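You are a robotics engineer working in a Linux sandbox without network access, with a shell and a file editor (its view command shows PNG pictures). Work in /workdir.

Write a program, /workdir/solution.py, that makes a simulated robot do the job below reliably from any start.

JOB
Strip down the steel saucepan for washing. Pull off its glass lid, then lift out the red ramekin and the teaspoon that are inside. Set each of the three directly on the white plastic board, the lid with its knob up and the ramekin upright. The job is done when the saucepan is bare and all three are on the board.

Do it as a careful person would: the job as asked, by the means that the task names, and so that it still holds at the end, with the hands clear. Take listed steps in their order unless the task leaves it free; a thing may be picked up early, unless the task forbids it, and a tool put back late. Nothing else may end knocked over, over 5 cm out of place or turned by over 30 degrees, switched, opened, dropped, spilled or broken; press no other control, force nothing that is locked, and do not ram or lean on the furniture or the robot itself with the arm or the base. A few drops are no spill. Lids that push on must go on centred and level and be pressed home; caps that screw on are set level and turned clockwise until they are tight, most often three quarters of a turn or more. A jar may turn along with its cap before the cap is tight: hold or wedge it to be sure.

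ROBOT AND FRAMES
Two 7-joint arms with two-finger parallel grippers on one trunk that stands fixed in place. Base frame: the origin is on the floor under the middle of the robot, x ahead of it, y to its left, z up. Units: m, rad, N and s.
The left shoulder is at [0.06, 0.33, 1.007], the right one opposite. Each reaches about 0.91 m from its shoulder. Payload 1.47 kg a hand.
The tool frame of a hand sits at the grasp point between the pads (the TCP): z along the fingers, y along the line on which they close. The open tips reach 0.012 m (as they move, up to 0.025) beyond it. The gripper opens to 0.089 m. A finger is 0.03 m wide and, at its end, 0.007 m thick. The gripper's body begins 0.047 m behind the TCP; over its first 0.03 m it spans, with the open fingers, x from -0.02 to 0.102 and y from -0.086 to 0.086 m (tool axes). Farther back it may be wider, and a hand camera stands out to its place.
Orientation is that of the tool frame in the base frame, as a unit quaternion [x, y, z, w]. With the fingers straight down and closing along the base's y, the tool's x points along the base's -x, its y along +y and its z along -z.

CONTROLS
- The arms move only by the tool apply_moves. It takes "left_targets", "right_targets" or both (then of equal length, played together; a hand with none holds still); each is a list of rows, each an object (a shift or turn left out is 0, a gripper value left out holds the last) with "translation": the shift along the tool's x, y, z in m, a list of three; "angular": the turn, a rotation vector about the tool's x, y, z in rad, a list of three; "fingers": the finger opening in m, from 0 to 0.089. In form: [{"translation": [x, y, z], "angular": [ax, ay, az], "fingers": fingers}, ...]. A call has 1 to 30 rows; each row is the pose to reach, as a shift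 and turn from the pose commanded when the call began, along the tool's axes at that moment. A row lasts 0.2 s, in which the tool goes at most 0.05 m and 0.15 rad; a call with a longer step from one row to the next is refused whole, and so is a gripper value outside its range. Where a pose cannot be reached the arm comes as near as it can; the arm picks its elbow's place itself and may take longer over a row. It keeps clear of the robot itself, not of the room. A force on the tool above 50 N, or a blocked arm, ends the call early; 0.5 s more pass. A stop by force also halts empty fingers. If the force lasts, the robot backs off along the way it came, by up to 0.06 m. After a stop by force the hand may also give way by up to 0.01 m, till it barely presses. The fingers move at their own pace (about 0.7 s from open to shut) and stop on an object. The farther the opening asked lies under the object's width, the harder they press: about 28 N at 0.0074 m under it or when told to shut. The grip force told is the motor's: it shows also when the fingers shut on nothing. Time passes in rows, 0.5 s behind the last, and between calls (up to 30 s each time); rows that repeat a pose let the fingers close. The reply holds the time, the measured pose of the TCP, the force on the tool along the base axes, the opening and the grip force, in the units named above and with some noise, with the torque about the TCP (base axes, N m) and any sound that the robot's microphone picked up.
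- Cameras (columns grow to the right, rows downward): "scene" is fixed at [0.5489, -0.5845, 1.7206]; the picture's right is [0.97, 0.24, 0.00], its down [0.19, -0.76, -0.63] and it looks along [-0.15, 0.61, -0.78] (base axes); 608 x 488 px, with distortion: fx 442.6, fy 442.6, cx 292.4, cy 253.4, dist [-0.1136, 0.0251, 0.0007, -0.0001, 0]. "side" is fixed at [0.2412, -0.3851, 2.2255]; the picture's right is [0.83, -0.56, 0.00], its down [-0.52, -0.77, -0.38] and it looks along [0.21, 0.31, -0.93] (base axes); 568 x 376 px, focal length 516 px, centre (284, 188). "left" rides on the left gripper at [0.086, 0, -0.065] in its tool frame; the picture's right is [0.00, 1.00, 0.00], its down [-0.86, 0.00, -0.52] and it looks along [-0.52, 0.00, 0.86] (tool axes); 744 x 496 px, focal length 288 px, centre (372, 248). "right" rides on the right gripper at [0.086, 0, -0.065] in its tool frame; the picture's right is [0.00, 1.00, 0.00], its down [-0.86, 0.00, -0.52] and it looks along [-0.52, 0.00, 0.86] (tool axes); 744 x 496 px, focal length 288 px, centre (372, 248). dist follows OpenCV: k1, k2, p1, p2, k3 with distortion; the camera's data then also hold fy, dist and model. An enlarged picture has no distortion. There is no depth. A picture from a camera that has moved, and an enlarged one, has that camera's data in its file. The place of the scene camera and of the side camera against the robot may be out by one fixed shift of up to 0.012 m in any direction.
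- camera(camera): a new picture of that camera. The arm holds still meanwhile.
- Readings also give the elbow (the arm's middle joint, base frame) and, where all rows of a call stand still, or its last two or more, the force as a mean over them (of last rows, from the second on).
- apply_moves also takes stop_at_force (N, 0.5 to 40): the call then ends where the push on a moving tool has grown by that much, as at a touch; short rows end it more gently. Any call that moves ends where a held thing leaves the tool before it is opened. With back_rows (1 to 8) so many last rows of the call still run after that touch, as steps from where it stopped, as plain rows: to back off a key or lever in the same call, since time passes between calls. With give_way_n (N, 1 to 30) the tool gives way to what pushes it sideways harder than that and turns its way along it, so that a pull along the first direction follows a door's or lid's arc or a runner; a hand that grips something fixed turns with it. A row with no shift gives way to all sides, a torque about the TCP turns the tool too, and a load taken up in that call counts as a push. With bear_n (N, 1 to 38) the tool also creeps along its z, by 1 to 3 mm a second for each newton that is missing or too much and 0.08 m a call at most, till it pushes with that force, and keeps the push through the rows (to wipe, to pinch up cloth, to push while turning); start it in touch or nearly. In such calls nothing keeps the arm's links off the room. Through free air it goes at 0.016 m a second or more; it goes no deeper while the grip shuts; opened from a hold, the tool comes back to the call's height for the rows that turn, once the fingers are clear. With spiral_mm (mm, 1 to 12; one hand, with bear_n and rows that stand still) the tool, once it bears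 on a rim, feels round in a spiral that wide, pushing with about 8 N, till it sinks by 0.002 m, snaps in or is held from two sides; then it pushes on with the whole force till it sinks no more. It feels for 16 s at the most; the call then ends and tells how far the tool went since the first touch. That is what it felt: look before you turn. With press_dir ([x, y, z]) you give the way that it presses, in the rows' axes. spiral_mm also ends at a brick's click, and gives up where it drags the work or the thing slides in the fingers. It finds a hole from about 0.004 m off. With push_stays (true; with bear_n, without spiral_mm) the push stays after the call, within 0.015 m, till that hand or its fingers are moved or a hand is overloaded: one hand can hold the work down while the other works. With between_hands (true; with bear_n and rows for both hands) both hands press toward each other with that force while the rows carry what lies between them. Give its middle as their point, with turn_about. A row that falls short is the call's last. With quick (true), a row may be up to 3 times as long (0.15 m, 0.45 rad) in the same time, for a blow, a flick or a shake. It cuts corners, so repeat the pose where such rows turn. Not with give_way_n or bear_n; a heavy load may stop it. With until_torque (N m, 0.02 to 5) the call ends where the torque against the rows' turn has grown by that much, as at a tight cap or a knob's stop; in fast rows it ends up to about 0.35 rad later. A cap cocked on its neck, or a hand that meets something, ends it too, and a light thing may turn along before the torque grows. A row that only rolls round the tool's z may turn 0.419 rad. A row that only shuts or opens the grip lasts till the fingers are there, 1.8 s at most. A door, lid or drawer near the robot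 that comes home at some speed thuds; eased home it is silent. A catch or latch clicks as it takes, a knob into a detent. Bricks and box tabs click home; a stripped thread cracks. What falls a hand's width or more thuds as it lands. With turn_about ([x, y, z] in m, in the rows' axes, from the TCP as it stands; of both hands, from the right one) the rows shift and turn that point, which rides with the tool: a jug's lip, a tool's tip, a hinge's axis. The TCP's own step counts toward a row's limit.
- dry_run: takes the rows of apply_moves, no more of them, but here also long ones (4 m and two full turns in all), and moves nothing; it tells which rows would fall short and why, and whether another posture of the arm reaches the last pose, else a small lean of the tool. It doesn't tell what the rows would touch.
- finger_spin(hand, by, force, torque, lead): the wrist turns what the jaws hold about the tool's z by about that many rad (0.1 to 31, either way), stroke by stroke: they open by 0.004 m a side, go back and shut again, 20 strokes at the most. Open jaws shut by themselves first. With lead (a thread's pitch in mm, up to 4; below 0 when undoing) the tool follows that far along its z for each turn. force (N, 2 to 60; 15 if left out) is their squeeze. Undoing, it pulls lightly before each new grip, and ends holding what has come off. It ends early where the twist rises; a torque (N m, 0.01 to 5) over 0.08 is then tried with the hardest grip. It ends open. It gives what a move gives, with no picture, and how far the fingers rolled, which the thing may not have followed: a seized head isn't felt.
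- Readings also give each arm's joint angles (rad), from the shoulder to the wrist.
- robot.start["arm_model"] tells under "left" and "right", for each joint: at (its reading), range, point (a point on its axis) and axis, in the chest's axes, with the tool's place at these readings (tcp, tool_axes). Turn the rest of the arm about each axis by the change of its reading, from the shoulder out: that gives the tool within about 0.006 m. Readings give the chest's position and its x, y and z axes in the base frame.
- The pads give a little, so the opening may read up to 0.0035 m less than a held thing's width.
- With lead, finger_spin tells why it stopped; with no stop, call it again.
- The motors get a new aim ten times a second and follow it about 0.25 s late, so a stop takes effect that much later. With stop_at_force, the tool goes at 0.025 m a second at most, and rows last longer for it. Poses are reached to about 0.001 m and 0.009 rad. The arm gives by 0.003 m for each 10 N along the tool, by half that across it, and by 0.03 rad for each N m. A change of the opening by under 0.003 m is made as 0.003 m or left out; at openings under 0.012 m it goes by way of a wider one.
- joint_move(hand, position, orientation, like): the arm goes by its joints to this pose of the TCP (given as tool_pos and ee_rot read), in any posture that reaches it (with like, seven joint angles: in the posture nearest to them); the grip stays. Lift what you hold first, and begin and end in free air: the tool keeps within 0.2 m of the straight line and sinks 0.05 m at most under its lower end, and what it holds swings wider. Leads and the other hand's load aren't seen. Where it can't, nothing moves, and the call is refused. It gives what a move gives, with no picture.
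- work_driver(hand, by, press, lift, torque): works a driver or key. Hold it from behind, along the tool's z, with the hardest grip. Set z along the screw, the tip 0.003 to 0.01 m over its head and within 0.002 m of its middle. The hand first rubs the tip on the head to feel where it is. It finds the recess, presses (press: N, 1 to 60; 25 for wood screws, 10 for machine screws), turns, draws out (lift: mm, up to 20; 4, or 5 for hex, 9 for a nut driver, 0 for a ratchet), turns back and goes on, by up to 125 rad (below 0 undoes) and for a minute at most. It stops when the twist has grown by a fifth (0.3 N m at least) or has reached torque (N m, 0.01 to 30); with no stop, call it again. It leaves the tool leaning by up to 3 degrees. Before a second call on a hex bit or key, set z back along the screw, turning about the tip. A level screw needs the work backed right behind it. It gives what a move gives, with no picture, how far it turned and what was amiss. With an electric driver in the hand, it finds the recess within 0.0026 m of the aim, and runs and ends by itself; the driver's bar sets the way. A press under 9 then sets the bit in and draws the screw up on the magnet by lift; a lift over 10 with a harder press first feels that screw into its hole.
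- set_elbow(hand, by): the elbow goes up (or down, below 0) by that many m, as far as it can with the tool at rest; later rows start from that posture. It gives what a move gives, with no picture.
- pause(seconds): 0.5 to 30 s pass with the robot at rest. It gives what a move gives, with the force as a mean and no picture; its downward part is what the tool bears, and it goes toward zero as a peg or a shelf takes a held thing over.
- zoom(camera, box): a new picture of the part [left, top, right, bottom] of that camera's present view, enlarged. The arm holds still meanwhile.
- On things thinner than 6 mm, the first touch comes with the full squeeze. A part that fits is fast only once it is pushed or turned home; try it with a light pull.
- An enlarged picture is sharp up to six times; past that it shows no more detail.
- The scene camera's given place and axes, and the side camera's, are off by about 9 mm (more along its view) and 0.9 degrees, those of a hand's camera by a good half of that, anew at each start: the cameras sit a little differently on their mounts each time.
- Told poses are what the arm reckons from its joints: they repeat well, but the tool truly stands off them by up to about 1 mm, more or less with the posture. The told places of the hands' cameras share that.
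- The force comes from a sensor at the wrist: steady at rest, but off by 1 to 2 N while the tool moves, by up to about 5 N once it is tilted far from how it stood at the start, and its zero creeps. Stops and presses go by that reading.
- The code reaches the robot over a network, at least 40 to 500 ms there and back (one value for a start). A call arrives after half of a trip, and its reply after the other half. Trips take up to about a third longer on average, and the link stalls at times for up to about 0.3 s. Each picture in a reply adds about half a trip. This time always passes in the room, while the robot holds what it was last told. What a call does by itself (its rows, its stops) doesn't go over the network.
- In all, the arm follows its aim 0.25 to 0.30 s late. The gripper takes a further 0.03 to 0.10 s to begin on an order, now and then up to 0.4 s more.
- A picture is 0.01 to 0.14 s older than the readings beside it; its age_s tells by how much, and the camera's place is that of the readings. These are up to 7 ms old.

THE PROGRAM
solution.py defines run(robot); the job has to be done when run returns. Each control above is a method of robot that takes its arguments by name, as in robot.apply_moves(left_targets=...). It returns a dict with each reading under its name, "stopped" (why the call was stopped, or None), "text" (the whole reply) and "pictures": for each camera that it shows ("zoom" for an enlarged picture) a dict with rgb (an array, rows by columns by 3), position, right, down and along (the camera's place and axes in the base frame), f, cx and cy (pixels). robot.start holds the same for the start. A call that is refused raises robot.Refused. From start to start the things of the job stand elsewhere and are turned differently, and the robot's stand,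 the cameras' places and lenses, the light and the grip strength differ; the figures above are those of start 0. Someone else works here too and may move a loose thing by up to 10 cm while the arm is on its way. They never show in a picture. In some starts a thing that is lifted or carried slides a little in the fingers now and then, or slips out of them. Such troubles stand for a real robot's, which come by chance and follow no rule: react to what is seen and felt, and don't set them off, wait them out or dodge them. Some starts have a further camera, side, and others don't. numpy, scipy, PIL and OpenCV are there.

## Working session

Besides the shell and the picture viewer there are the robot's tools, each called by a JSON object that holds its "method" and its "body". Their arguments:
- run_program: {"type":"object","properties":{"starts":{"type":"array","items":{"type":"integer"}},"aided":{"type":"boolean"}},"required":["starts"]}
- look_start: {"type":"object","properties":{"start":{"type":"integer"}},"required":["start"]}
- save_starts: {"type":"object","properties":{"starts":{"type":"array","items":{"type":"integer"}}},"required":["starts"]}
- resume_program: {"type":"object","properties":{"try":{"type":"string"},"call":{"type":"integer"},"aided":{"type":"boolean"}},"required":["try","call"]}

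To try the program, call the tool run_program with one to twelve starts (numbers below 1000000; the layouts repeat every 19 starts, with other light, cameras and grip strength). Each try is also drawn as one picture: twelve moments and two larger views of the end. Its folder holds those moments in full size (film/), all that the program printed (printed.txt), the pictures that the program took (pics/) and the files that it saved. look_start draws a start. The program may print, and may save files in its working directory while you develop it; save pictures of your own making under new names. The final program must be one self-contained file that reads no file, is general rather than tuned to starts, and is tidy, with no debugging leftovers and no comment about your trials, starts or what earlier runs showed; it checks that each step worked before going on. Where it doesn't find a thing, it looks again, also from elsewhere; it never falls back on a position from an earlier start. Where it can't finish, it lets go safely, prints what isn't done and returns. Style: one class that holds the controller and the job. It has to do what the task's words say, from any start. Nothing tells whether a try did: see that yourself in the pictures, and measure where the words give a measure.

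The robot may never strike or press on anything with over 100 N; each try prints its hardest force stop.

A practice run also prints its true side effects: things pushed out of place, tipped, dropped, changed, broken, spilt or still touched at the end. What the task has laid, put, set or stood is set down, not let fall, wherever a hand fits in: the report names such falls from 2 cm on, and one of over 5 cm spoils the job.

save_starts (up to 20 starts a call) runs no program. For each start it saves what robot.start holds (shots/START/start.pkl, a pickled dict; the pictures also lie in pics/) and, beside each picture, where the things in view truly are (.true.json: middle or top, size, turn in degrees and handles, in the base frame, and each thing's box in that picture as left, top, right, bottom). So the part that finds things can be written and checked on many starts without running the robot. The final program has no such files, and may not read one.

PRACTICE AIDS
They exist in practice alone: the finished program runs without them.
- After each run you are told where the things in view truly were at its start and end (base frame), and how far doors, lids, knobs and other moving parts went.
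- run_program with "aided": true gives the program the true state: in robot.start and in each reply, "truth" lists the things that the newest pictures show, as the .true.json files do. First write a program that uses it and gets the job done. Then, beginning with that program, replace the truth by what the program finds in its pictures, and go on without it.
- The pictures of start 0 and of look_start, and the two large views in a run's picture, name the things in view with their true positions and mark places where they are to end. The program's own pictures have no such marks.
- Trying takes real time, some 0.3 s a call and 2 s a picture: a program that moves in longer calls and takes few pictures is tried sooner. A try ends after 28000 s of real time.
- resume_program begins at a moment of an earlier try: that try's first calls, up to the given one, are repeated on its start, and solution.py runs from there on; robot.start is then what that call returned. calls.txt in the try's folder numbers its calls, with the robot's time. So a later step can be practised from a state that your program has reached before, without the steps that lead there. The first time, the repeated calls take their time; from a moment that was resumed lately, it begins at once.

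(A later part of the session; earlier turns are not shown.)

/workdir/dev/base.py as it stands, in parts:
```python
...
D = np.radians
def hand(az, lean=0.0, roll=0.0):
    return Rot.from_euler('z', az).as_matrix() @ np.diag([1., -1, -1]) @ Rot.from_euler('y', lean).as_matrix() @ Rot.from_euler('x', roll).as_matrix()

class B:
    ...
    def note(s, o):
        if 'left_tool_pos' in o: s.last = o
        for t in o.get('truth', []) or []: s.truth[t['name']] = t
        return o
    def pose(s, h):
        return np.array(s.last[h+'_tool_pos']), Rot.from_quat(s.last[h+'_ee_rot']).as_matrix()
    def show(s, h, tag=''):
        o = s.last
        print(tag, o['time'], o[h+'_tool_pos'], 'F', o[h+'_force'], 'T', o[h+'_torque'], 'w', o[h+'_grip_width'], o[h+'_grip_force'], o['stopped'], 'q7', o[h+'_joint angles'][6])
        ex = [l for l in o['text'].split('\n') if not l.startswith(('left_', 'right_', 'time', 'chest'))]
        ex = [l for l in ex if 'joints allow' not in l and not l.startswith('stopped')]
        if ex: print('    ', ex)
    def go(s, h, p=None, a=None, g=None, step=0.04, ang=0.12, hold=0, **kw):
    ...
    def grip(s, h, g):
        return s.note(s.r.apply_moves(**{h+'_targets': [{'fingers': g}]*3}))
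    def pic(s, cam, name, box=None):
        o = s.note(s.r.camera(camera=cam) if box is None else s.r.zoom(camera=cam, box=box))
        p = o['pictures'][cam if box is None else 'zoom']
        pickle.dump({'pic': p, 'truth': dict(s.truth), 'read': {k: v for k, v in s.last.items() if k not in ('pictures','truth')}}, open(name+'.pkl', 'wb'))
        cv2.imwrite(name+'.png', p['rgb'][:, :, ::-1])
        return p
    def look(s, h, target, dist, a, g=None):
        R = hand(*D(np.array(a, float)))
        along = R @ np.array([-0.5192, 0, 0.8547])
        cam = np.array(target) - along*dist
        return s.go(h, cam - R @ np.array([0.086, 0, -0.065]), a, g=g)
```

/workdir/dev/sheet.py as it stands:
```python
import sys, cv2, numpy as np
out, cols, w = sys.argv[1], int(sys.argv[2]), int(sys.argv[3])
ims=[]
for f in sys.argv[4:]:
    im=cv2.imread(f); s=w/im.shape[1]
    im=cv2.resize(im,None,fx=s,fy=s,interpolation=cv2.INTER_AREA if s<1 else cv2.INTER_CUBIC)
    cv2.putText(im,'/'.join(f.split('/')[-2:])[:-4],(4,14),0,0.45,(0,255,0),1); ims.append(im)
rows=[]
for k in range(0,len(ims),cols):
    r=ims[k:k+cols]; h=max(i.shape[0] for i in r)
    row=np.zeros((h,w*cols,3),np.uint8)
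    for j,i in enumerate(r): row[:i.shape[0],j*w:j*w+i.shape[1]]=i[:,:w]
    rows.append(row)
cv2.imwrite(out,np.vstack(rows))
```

View /tmp/s.png

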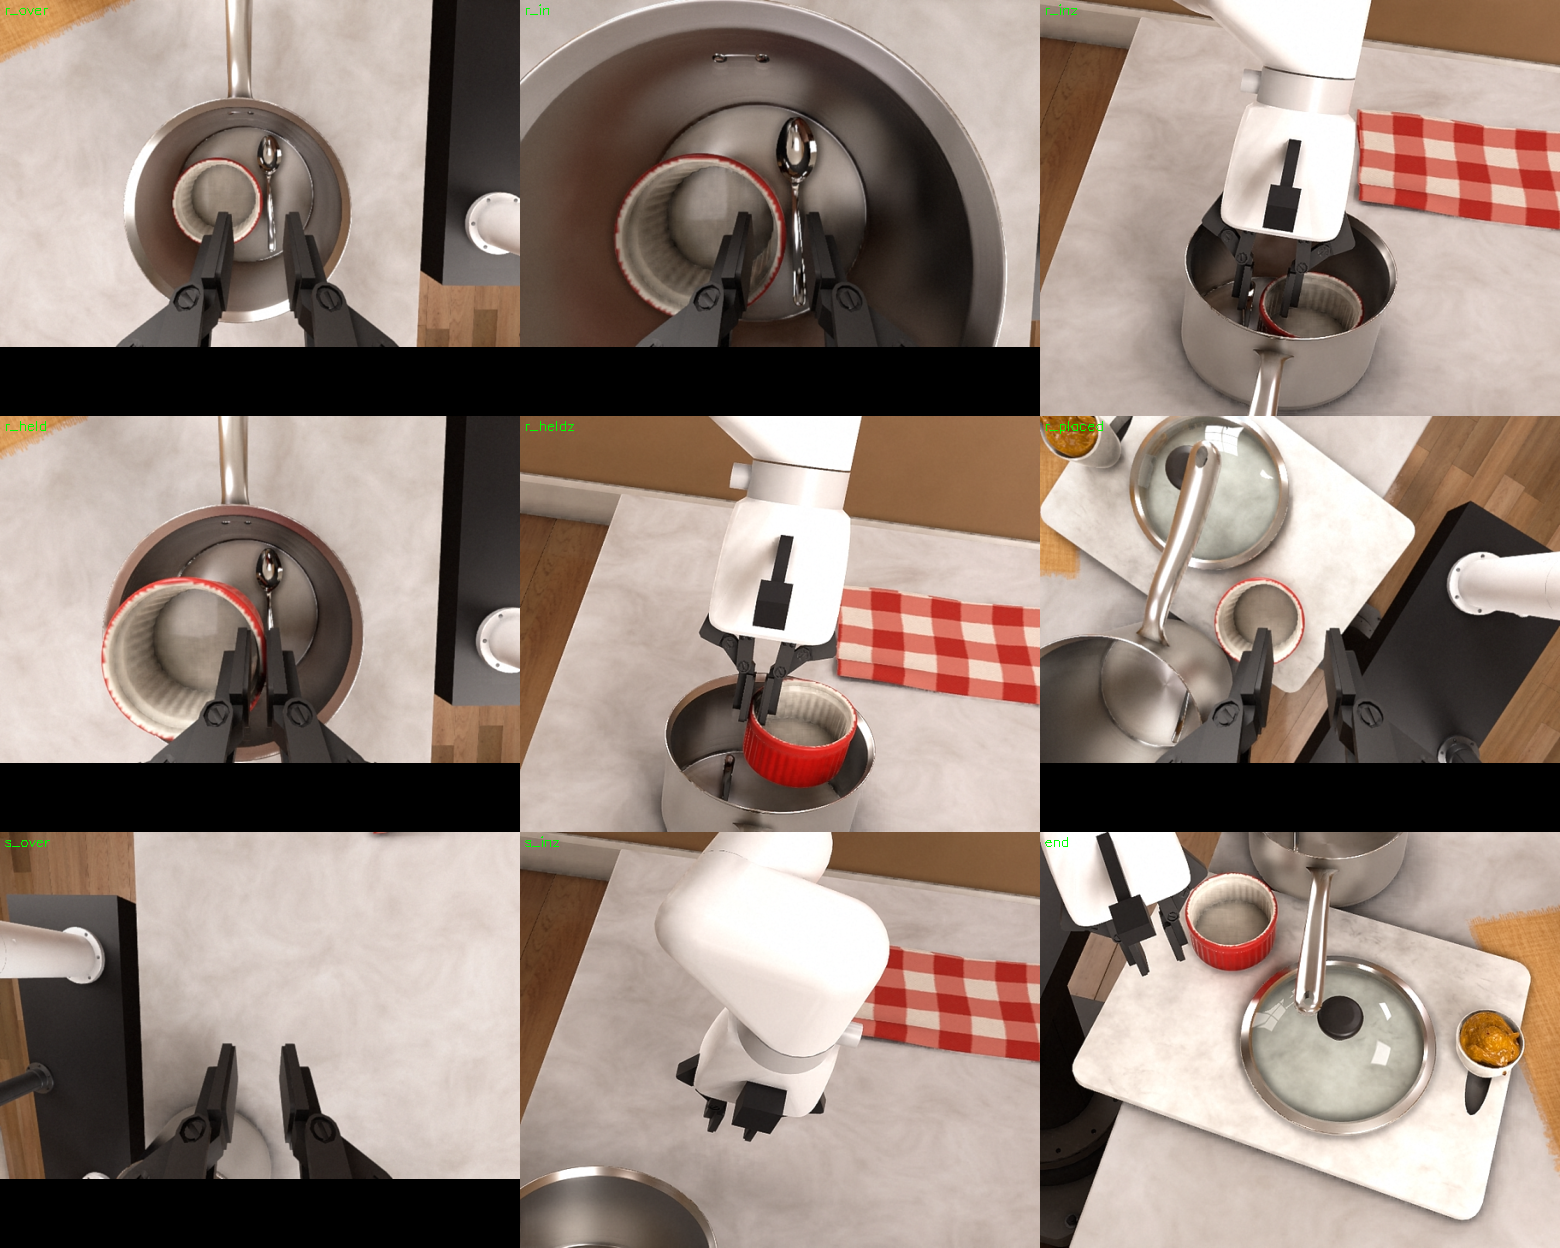

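```bash
cd /workdir; cat > dev/e3.py <<'E'
def tip(p, a, ext=0.024):
    return np.array(p) - hand(*D(np.array(a, float)))[:, 2]*ext
def box(cam, p, half):
    v = np.array(p)-cam['position']; d = v@cam['along']
    u, w = cam['cx']+cam['f']*(v@cam['right'])/d, cam['cy']+cam['f']*(v@cam['down'])/d
    h = cam['f']*half/d
    return [int(u-h), int(w-h), int(u+h), int(w+h)]
def run(robot):
    b = B(robot); L = 'left'
    b.note(robot.pause(seconds=0.5))
    sc = b.pic('scene', 'sc')
    b.ang = {'left': D(np.array([0, 31., 0])), 'right': D(np.array([90, 20., 0]))}
    P = np.array([0.5, 0.03, 1.13])
    v = sc['position']-P-[0, 0.04, 0.04]; az = np.degrees(np.arctan2(v[1], v[0])); el = np.degrees(np.arcsin(v[2]/np.linalg.norm(v)))
    for name, a in (('f', [az, el, 0]), ('s', [az+90, 0, -el])):
        b.go(L, P, a); b.show(L); R = b.pose(L)[1]
        print(R.T@v/np.linalg.norm(v))
        for g in ((0.0, 0.02, 0.03, 0.089) if name == 'f' else (0.02,)):
            b.grip(L, g)
            b.pic('scene', 'g%s%02d' % (name, g*1000), box(sc, P-R[:, 2]*0.06, 0.125))
            b.pic(L, 'h%s%02d' % (name, g*1000))
    ram = np.array([0.588, 0.25, 0.951]); a = [-90, 18, 0]
    w = ram + [-0.042, 0, 0]
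    b.go(L, tip(w+[0, 0, 0.1], a), a, g=0.024); b.show(L)
    b.go(L, tip(w+[0, 0, -0.02], a), step=0.005, stop_at_force=5); b.show(L)
    b.grip(L, 0); b.show(L, 'grip')
    b.go(L, tip(w+[0, 0, 0.1], a), step=0.015, hold=2); b.show(L, 'lift')
    b.pic(L, 'r_held')
    b.pic('scene', 'r_heldz', [310, 70, 450, 210])
    a = [-60, 18, 0]; t = np.array([0.35, -0.12, 0.9115+0.026])
    b.go(L, tip([t[0], t[1], 1.05], a), a); b.show(L)
    b.go(L, tip(t+[0, 0, 0.015], a)); b.show(L)
    b.go(L, tip(t+[0, 0, -0.01], a), step=0.003, stop_at_force=3); b.show(L, 'down')
    b.grip(L, 0.024); b.show(L)
    b.go(L, tip(t+[0, 0, 0.12], a)); b.show(L)
    b.pic(L, 'r_placed')
    a = [90, 22, 10]
    s = np.array([0.533, 0.27, 0.905+0.0056])
    b.go(L, tip(s+[0, 0, 0.13], a), a, g=0.022); b.show(L)
    b.pic(L, 's_over')
    b.go(L, tip(s+[0, 0, 0.03], a), step=0.005, stop_at_force=5); b.show(L)
    b.pic(L, 's_in')
    b.pic('scene', 's_inz', [310, 90, 450, 230])
    b.go(L, tip(s+[0, 0, -0.01], a), step=0.002, stop_at_force=3); b.show(L, 'touch')
    b.pic(L, 's_touch')
    b.go(L, b.pose(L)[0]+[0, 0, 0.002]); b.show(L)
    b.grip(L, 0); b.show(L, 'grip')
    b.pic(L, 's_grip')
    b.go(L, tip(s+[0, 0, 0.13], a), step=0.015, hold=2); b.show(L, 'lift')
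    b.pic(L, 's_held')
    b.go(L, tip(s+[0, -0.1, 0.14], a), [0, 22, 10]); b.show(L)
    b.pic('scene', 's_heldz', box(sc, s+[0, -0.1, 0.14], 0.1))
    a = [-60, 22, 10]; t = np.array([0.36, -0.2, 0.9115+0.0056])
    b.go(L, tip([t[0], t[1], 1.03], a), a); b.show(L)
    b.go(L, tip(t+[0, 0, 0.015], a)); b.show(L)
    b.go(L, tip(t+[0, 0, -0.01], a), step=0.002, stop_at_force=3); b.show(L, 'down')
    b.pic(L, 's_down')
    b.grip(L, 0.025); b.show(L)
    b.go(L, tip(t+[-0.02, 0.06, 0.1], a)); b.show(L)
    b.pic(L, 's_placed')
    b.pic('scene', 'end', [190, 250, 420, 440])
E
cat dev/base.py dev/e3.py > solution.py
```

```text
(no output)
```

{"method": "resume_program", "body": {"try": "003_start0", "call": 26, "aided": true}}

```text
start 0: the program ran to its end; ended at 112 s after 53 calls; force stops 0; side effects: none; picture: runs/005_start0/film.png
truly, at the start (base frame, m): saucepan lid middle [0.563, 0.25, 1.015], turned -90.0 degrees; plastic board middle [0.487, -0.167, 0.906], turned -6.0 degrees; ramekin middle [0.588, 0.25, 0.928], turned -90.0 degrees; teaspoon middle [0.533, 0.248, 0.912], turned -89.0 degrees; saucepan middle [0.563, 0.167, 0.949], turned -90.0 degrees
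truly, at the end (base frame, m): saucepan lid middle [0.541, -0.191, 0.941], turned -135.0 degrees; plastic board middle [0.487, -0.167, 0.906], turned -6.0 degrees; ramekin middle [0.382, -0.098, 0.934], turned -57.0 degrees; teaspoon middle [0.349, -0.181, 0.918], turned 121.0 degrees; utensil drawer middle [0.556, -0.2, 0.768], slid to 0.0 (shut 0.0, open 0.34); heap of mustard middle [0.751, -0.146, 0.927]; little mustard dish middle [0.751, -0.146, 0.918], turned -100.0 degrees; saucepan middle [0.563, 0.167, 0.949], turned -90.0 degrees
truly, parts that move: cutlery drawer slides from 0 (shut) to 340 (open) mm: 0 at the start, 0 to 0 on the way, 0 at the end; wire clamp bow slides from 0 (shut) to 9 (open) mm: 1.5 at the start, 1.5 to 1.5 on the way, 1.5 at the end; wire clamp loop turns from 0 (shut) to 235 (open) degrees: -0.5 at the start, -0.5 to -0.5 on the way, -0.5 at the end; wire clamp lever turns from 0 (shut) to 155 (open) degrees: -0 at the start, -0 to -0 on the way, -0 at the end; wooden jar lid turns from 0 (shut) to 125 (open) degrees: -0 at the start, -0 to -0 on the way, -0 at the end; utensil drawer slides from 0 (shut) to 340 (open) mm: 0 at the start, 0 to 0 on the way, 0 at the end
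0.5458, 0.2569, 0.9541] F [0.4, 0.0, 0.3] T [0.01, 0.08, 0.0] w 0.0243 0.1 None q7 -1.775
grip 67.7 [0.5459, 0.257, 0.9543] F [0.5, 0.3, 0.7] T [0.02, 0.0, 0.01] w 0.0093 28.2 None q7 -1.775
lift 70.4 [0.5475, 0.258, 1.0733] F [0.6, -0.1, -1.7] T [0.02, 0.19, -0.01] w 0.0087 28.1 None q7 -1.651
 73.5 [0.346, -0.1132, 1.0736] F [0.6, 0.1, -1.5] T [-0.05, 0.17, -0.03] w 0.0087 28.0 None q7 -0.065
 74.7 [0.3459, -0.1141, 0.9756] F [-0.1, 0.0, -1.6] T [-0.04, 0.09, 0.01] w 0.0087 28.1 None q7 -0.077
down 76.7 [0.3462, -0.1135, 0.9625] F [0.3, -0.4, -1.3] T [0.03, 0.13, 0.0] w 0.0087 28.0 stopped in row 7 (left hand): the force on the tool changed by as much as was asked; the commanded pose now lies on the row's line, as far along as the tool got q7 -0.052
 78.1 [0.3461, -0.1135, 0.9624] F [0.3, -0.2, 0.6] T [0.03, 0.08, 0.0] w 0.024 0.0 None q7 -0.052
 79.4 [0.3465, -0.1134, 1.0799] F [0.4, 0.1, 0.5] T [-0.01, 0.08, -0.02] w 0.024 0.0 None q7 -0.066
 84.5 [0.538, 0.2606, 1.0633] F [-1.1, -0.6, -0.1] T [0.08, -0.15, -0.05] w 0.0213 0.1 None q7 1.878
 89.5 [0.5371, 0.2611, 0.9618] F [-1.0, -0.3, 0.1] T [0.03, -0.15, -0.05] w 0.0213 0.2 None q7 1.937
touch 93.5 [0.538, 0.2612, 0.9361] F [-1.6, -0.3, 0.7] T [0.04, -0.15, -0.06] w 0.0213 0.0 stopped in row 16 (left hand): the force on the tool changed by as much as was asked; the commanded pose now lies on the row's line, as far along as the tool got q7 1.958
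 94.5 [0.5378, 0.2611, 0.9381] F [-1.0, -0.3, 0.1] T [0.03, -0.16, -0.06] w 0.0213 0.0 None q7 1.951
grip 96.2 [0.5378, 0.2612, 0.938] F [-1.1, -0.4, 0.1] T [0.05, -0.16, -0.07] w 0.0069 28.2 None q7 1.951
lift 99.1 [0.5368, 0.2606, 1.0623] F [-1.0, -0.2, -0.1] T [0.02, -0.14, -0.06] w 0.0069 27.4 None q7 1.871
 102.7 [0.5379, 0.1612, 1.0728] F [-1.0, -0.4, 0.6] T [0.0, -0.1, -0.03] w 0.0069 27.7 None q7 0.672
 105.7 [0.3506, -0.1945, 1.0524] F [0.1, 0.1, 0.9] T [0.0, 0.07, -0.03] w 0.0069 27.3 None q7 0.271
 106.9 [0.3521, -0.194, 0.9531] F [0.2, -0.2, 0.9] T [0.04, 0.09, -0.01] w 0.0069 27.7 None q7 0.384
down 109.0 [0.3522, -0.1941, 0.9439] F [0.1, -0.3, 1.2] T [0.0, 0.03, -0.01] w 0.0069 27.4 stopped in row 8 (left hand): the force on the tool changed by as much as was asked; the commanded pose now lies on the row's line, as far along as the tool got q7 0.379
 110.6 [0.3522, -0.1941, 0.944] F [-0.1, 0.0, 0.9] T [0.0, 0.05, -0.01] w 0.0249 0.1 None q7 0.379
 112.0 [0.3317, -0.1348, 1.0389] F [0.1, -0.1, 0.7] T [0.01, 0.07, -0.01] w 0.0249 0.0 None q7 0.248
```

```bash
cd /workdir/runs/005_start0; head -4 printed.txt | cut -c1-150;  python3 ../../dev/sheet.py /tmp/s.png 3 520 r_held.png r_heldz.png r_placed.png s_over.png s_in.png s_grip.png s_heldz.png s_placed.png end.png
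python3 - <<'E'
import pickle, numpy as np, cv2
from scipy.spatial.transform import Rotation as Rot
out=[]
for n in ('gf00','gf20','gf30','gs20'):
    d=pickle.load(open(n+'.pkl','rb')); c=d['pic']; p=np.array(d['read']['left_tool_pos']); R=Rot.from_quat(d['read']['left_ee_rot']).as_matrix()
    u,z=np.meshgrid(np.arange(-0.11,0.11,0.0005),np.arange(-0.2,0.04,0.0005))
    P=p+u[...,None]*R[:,1 if n[1]=='f' else 0]+z[...,None]*R[:,2]-c['position']
    dd=P@c['along']
    im=cv2.remap(c['rgb'][:,:,::-1].copy(),(c['cx']+c['f']*(P@c['right'])/dd).astype('f4'),(c['cy']+c['f']*(P@c['down'])/dd).astype('f4'),1)
    im=(255*(im/255)**0.7).astype('u1')
    for k in range(0,480,40): cv2.line(im,(0,k),(440,k),(0,200,0),1); cv2.putText(im,str(k//2-200),(0,k+12),0,.4,(255,0,0))
    for k in range(20,440,40): cv2.line(im,(k,0),(k,480),(0,200,0),1); cv2.putText(im,str(k//2-110),(k,475),0,.4,(255,0,0))
    out.append(im)
cv2.imwrite('/tmp/g.png',np.hstack(out))
E
```

```text
 42.8 [0.5015, 0.0309, 1.1305] F [1.3, -0.3, 0.9] T [0.1, 0.19, -0.1] w 0.0888 0.0 None q7 -1.312
[ 0.99999319  0.00325655 -0.00173589]
 54.4 [0.501, 0.03, 1.1301] F [0.9, 0.0, 0.8] T [0.07, 0.14, -0.07] w 0.0885 0.0 None q7 0.237
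[6.20418398e-04 9.99987863e-01 4.88757594e-03]
```

View /tmp/s.png

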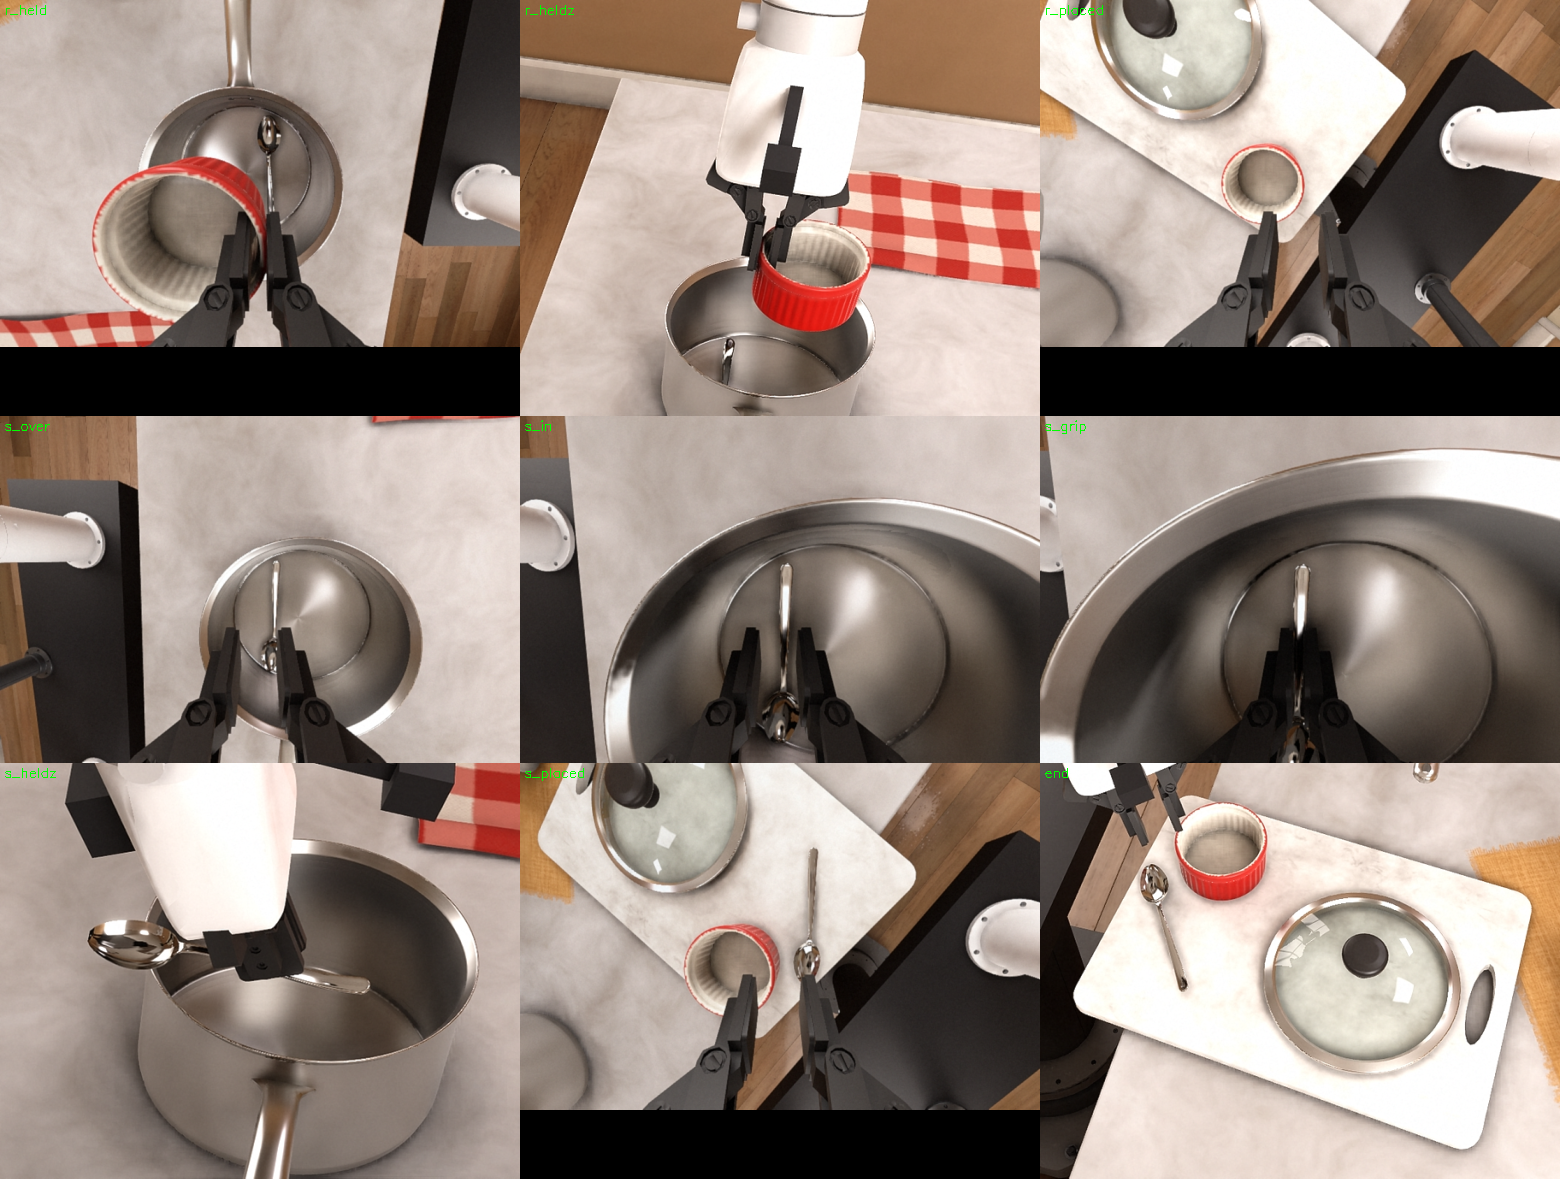

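View /tmp/g.png

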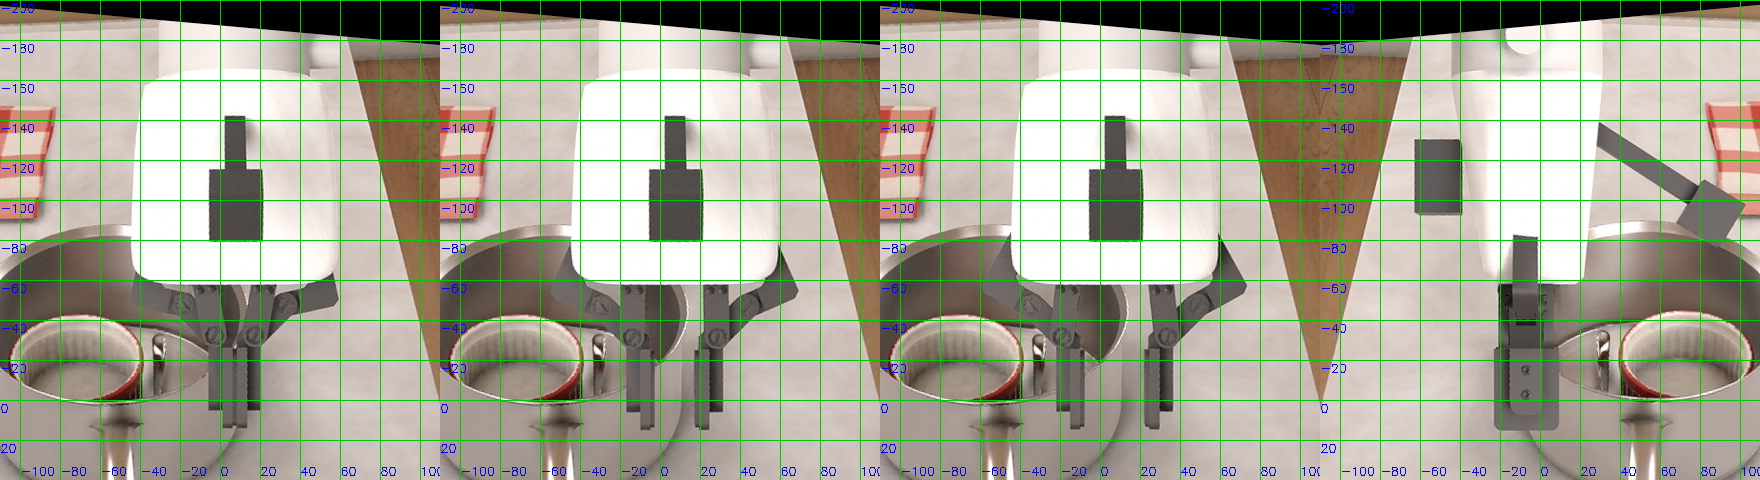

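```bash
cd /workdir; cat > dev/plan.py <<'E'
def axes(az, lean, roll):
    az, lean, roll = np.broadcast_arrays(az, lean, roll)
    e = np.stack([az, -lean, roll+np.pi], -1)
    return Rot.from_euler('ZYX', e.reshape(-1, 3)).as_matrix().reshape(az.shape+(3, 3))
EXT = 0.024
def hand_points(w):
    h = w/2
    P = [(0.016, h+0.007, EXT), (0.009, h+0.013, EXT-0.008), (0.009, h+0.013, -0.005), (0.009, h+0.022, -0.02), (0.009, h+0.033, -0.033),
         (0.007, 0.052+0.47*w, -0.038-0.2*w), (0.025, 0.044, -0.047), (0.015, 0.052, -0.055), (0.03, 0.048, -0.08), (0.028, 0, -0.047)]
    P = [(sx*x, sy*y, z) for x, y, z in P for sx in (-1, 1) for sy in (-1, 1)]
    P += [(x, sy*0.022, z) for x, z in ((-0.057, -0.083), (0.075, -0.06), (0.102, -0.047), (0.112, -0.08)) for sy in (-1, 1)]
    return np.array(P)
SH = {'left': np.array([0.06, 0.33, 1.007]), 'right': np.array([0.06, -0.33, 1.007])}
def reach(arm, tcp, z):
    v = SH[arm]-(tcp-0.2467*z); a = (v*z).sum(-1)
    return 0.649-np.hypot(a, np.sqrt((v*v).sum(-1)-a*a)-0.076)
def ring_clear(P, c, r=0.0865, th=0.0025, top=0.997):
    d = np.abs(np.linalg.norm(P[..., :2]-c, axis=-1)-r)
    inside = np.linalg.norm(P[..., :2]-c, axis=-1) < r
    d = np.where(inside, d, -d)-th
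    up = P[..., 2]-top
    return np.where(up > 0, np.hypot(np.maximum(np.abs(d), 0), up), d).min(-1)
E
cat > /tmp/t.py <<'E'
exec(open('dev/base.py').read()); exec(open('dev/plan.py').read())
print(np.abs(axes(.3,.4,.2)-hand(.3,.4,.2)).max())
print('ramekin')
for lean in (10,15,20,25,28,30):
    out=[]
    for al in (140,150,160,170,180,190,200,210):
        a=D(al); tip=np.array([0.025+0.042*np.cos(a),0.042*np.sin(a),0.931]); R=axes(a+np.pi/2,D(lean),0)
        P=tip-R[:,2]*EXT+hand_points(0.024)@R.T
        out.append('%5.1f'%(1000*ring_clear(P,np.zeros(2))))
    print(lean,*out)
print('spoon')
for az in (90,-90):
 for lean in (15,20,25,30):
  for u in (0.01,0.02,0.03):
    out=[]
    for roll in (0,5,10,15):
        R=axes(D(az),D(lean),D(roll)*np.sign(az)); H=hand_points(0.022)@R.T
        tip=np.array([-0.03,u,0]); P=tip-R[:,2]*EXT+H; P[:,2]+=0.906-P[:,2].min()
        out.append('%5.1f'%(1000*ring_clear(P,np.zeros(2))))
    print(az,lean,u,*out)
E
python3 /tmp/t.py
```

```text
3.3306690738754696e-16
ramekin
10  -8.8  -5.2  -2.1   0.2   1.6   2.1   1.6   0.2
15 -11.0  -7.3  -4.0  -1.5   0.2   1.0   0.8  -0.4
20 -13.4  -9.5  -6.2  -3.4  -1.5  -0.5  -0.4  -1.3
25 -15.9 -12.0  -8.5  -5.6  -3.4  -2.1  -1.8  -2.5
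28 -17.5 -13.5  -9.9  -6.9  -4.6  -3.2  -2.8  -3.3
30 -43.1 -38.9 -34.5 -30.2 -26.0 -22.1 -18.6 -15.8
spoon
90 15 0.01  -9.4  -3.7   2.5   8.9
90 15 0.02  -8.8  -2.7   3.8  10.6
90 15 0.03 -10.4  -4.2   2.3   9.2
90 20 0.01 -11.5  -7.2   1.0   1.8
90 20 0.02  -8.8  -3.0   3.1   9.5
90 20 0.03  -9.4  -3.2   3.4  10.4
90 25 0.01 -17.3 -13.3  -9.8  -6.9
90 25 0.02  -9.5  -4.4  -0.5   2.8
90 25 0.03  -8.7  -2.6   3.7  10.3
90 30 0.01 -22.4 -18.9 -15.6 -12.8
90 30 0.02 -13.8  -9.8  -6.2  -3.1
90 30 0.03  -8.8  -3.1   2.9   6.4
-90 15 0.01 -14.4  -9.3  -7.9  -8.3
-90 15 0.02 -18.3 -13.5 -17.9 -18.1
-90 15 0.03 -22.9 -18.5 -27.8 -27.9
-90 20 0.01 -28.9 -25.3 -14.8 -14.8
-90 20 0.02 -37.8 -34.6 -24.8 -24.6
-90 20 0.03 -46.9 -44.0 -34.7 -34.5
-90 25 0.01 -34.9 -31.6 -28.8 -26.3
-90 25 0.02 -43.9 -41.0 -38.4 -36.1
-90 25 0.03 -53.1 -50.4 -48.0 -45.9
-90 30 0.01 -40.3 -37.3 -34.7 -32.3
-90 30 0.02 -49.4 -46.7 -44.3 -42.1
-90 30 0.03 -58.7 -56.2 -54.0 -51.9
```

```bash
cd /workdir; cat > dev/e4.py <<'E'
FOOT = {'lid': np.array([[0, 0, 0.09]]), 'ramekin': np.array([[0, 0, 0.045]]),
        'spoon': np.array([[-0.047, 0, 0.022], [-0.01, 0, 0.01], [0.025, 0, 0.01], [0.062, 0, 0.008]])}
def tip(p, a, ext=0.024):
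    return np.array(p) - hand(*D(np.array(a, float)))[:, 2]*ext
def rot2(a): return np.array([[np.cos(a), -np.sin(a)], [np.sin(a), np.cos(a)]])
def layout(board, byaw):
    rng = np.random.default_rng(0); Rb = rot2(byaw)
    def cost(X):
        tot = 0; C = {}
        for k, (n, lean) in enumerate((('lid', 38), ('ramekin', 18), ('spoon', 22))):
            p = board+X[:, 2*k:2*k+2]@Rb.T
            az = np.arctan2(p[:, 1]-0.33, p[:, 0]-0.06)+(X[:, 6] if n == 'spoon' else 0)
            c = p[:, None]+FOOT[n][None, :, :1]*np.stack([np.cos(az), np.sin(az)], -1)[:, None]; r = FOOT[n][:, 2]
            l = (c-board)@Rb
            tot = tot+np.exp(-(np.array([0.19, 0.13])-np.abs(l)-r[:, None])/0.008).sum((1, 2))
            tot = tot+np.exp(-(np.linalg.norm(l-[0.16, 0], axis=-1)-r-0.015)/0.008).sum(1)
            z = axes(az, D(lean), 0)[:, :, 2]
            tot = tot+np.exp(-(reach('left', np.c_[p, np.full(len(p), 1.07)], z)-0.0)/0.008)
            for c2, r2 in C.values():
                tot = tot+np.exp(-(np.linalg.norm(c[:, :, None]-c2[:, None], axis=-1)-r[:, None]-r2)/0.008).sum((1, 2))
            C[n] = c, r
        return tot
    X = rng.uniform(-1, 1, (20000, 7))*[0.1, 0.04, 0.14, 0.08, 0.15, 0.11, 1.0]
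    for s in (0.02, 0.01, 0.01, 0.005, 0.005, 0.002):
        X = X[np.argsort(cost(X))[:50]]; X = np.vstack([X, np.repeat(X, 60, 0)+rng.normal(size=(3000, 7))*s*np.array([1]*6+[10])])
    c = cost(X); x = X[np.argmin(c)]; print('layout', x.round(3), c.min())
    return {n: board+Rb@x[2*k:2*k+2] for k, n in enumerate(('lid', 'ramekin', 'spoon'))}, x[6]
class W(B):
    def note(s, o):
        for t in o.get('truth', []) or []:
            old = s.truth.get(t['name'])
            if old and np.linalg.norm(np.array(old['centre'])-t['centre']) > 0.012: print('   MOVED', t['name'], old['centre'], t['centre'], t.get('yaw'), t.get('tilt'), s.last['time'])
        if o.get('stopped') and 'as much as was asked' not in o['stopped']: print('   STOP', o['time'], o['stopped'], o['left_tool_pos'], [l for l in o['text'].split('\n') if not l.startswith(('left', 'right', 'time', 'chest', 'stopped'))])
        return B.note(s, o)
    def snap(s, tag):
        s.n += 1; s.pic('left', '%02d_%s' % (s.n, tag))
def run(robot):
    b = W(robot); L = 'left'; T = b.truth
    b.go('right', [0.33, -0.58, 1.25], [30, 31, 0]); b.pic('scene', 'scene0'); b.pic('right', 'right0')
    bd = np.array(T['plastic board']['centre']); o = np.arctan2(bd[1]-0.33, bd[0]-0.06)
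    b.look(L, bd-0.08*np.array([np.cos(o), np.sin(o), 0]), 0.33, [np.degrees(o), 31, 0]); b.snap('board')
    bd = np.array(T['plastic board']['centre'])
    spots, daz = layout(bd[:2], D(T['plastic board']['yaw']))
    for n, tn in (('lid', 'saucepan lid'), ('ramekin', 'ramekin'), ('spoon', 'teaspoon')):
      for attempt in range(3):
        c = np.array(T[tn]['centre'])
        b.look(L, [c[0]-0.02, c[1], 0.9], 0.34 if n == 'lid' else 0.31, [0, 31, 0], g=0.089); b.snap(n+'_look')
        for k in range(2):
            t = T[tn]; c = np.array(t['centre']); z0, z1 = t['foot_top_z']
            if n == 'lid': a = [0, 38, 0]; p = tip([c[0], c[1], z1-0.007], a, 0.011); w = 0.07
            elif n == 'ramekin': a = [-85, 18, 0]; p = tip([c[0]-0.04, c[1]-0.003, z1-0.018], a); w = 0.02
            else:
                az = (t['yaw']+180+180) % 360-180; z0 = 0.905 if z0 < 0.908 else 0.9115
                a = [az, 22, 12]; p = tip([c[0]+0.025*np.cos(D(az)), c[1]+0.025*np.sin(D(az)), z0+0.009], a); w = 0.022
            b.go(L, [p[0], p[1], max(1.06, p[2]+0.06)], a)
            if k == 0: b.snap(n+'_hover')
        b.grip(L, w)
        b.go(L, p-[0, 0, 0.004*(n == 'spoon')], step=0.005, stop_at_force=4); b.show(L, n+' down')
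        if n == 'spoon': b.go(L, b.pose(L)[0]+[0, 0, 0.001])
        b.grip(L, 0); b.show(L, n+' grip'); p = b.pose(L)[0]
        zc = p[2]+1.017-z0
        o = b.go(L, [p[0], p[1], zc], step=0.02); b.show(L, n+' lift'); b.snap(n+'_held')
        if o['stopped'] or o['left_grip_width'] < 0.002: b.go(L, [p[0], p[1], 1.12], g=0.089); b.pic('scene', 'slip%d' % b.n); continue
        s = spots[n]; az = np.arctan2(s[1]-0.33, s[0]-0.06)+(daz if n == 'spoon' else 0)
        q = s+rot2(az-D(a[0]))@(p[:2]-c[:2]); a2 = [np.degrees(az), a[1], a[2]]
        o = b.go(L, [q[0], q[1]+0.15, zc], a2, step=0.03)
        if not o['stopped']:
            b.snap(n+'_pre'); b.pic('right', '%02d_r' % b.n)
            o = b.go(L, [q[0], q[1], zc], step=0.03)
        zp = p[2]-z0+0.9115
        if not o['stopped']: o = b.go(L, [q[0], q[1], zp+0.025], step=0.03)
        if o['stopped'] or o['left_grip_width'] < 0.002:
            b.show(L, 'lost'); b.snap('lost'); b.go(L, [*b.pose(L)[0][:2], 1.12], g=0.089); b.pic('scene', 'slip%d' % b.n); b.snap('lost'); continue
        b.go(L, [q[0], q[1], zp-0.02], step=0.003, stop_at_force=3); b.show(L, n+' set %.4f' % zp)
        b.grip(L, w+0.004)
        b.go(L, [q[0], q[1], 1.04]); b.look(L, [*(s-0.08*np.array([np.cos(az), np.sin(az)])), 0.91], 0.3, [np.degrees(az), 31, 0], g=0.089); b.snap(n+'_placed')
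        break
    b.pic('scene', 'scene1')
E
sed -i "s/o\['stopped'\], 'q7'/(o['stopped'] or '')[:18], 'q7'/" dev/base.py
cat dev/base.py dev/plan.py dev/e4.py > solution.py
```

```text
(no output)
```

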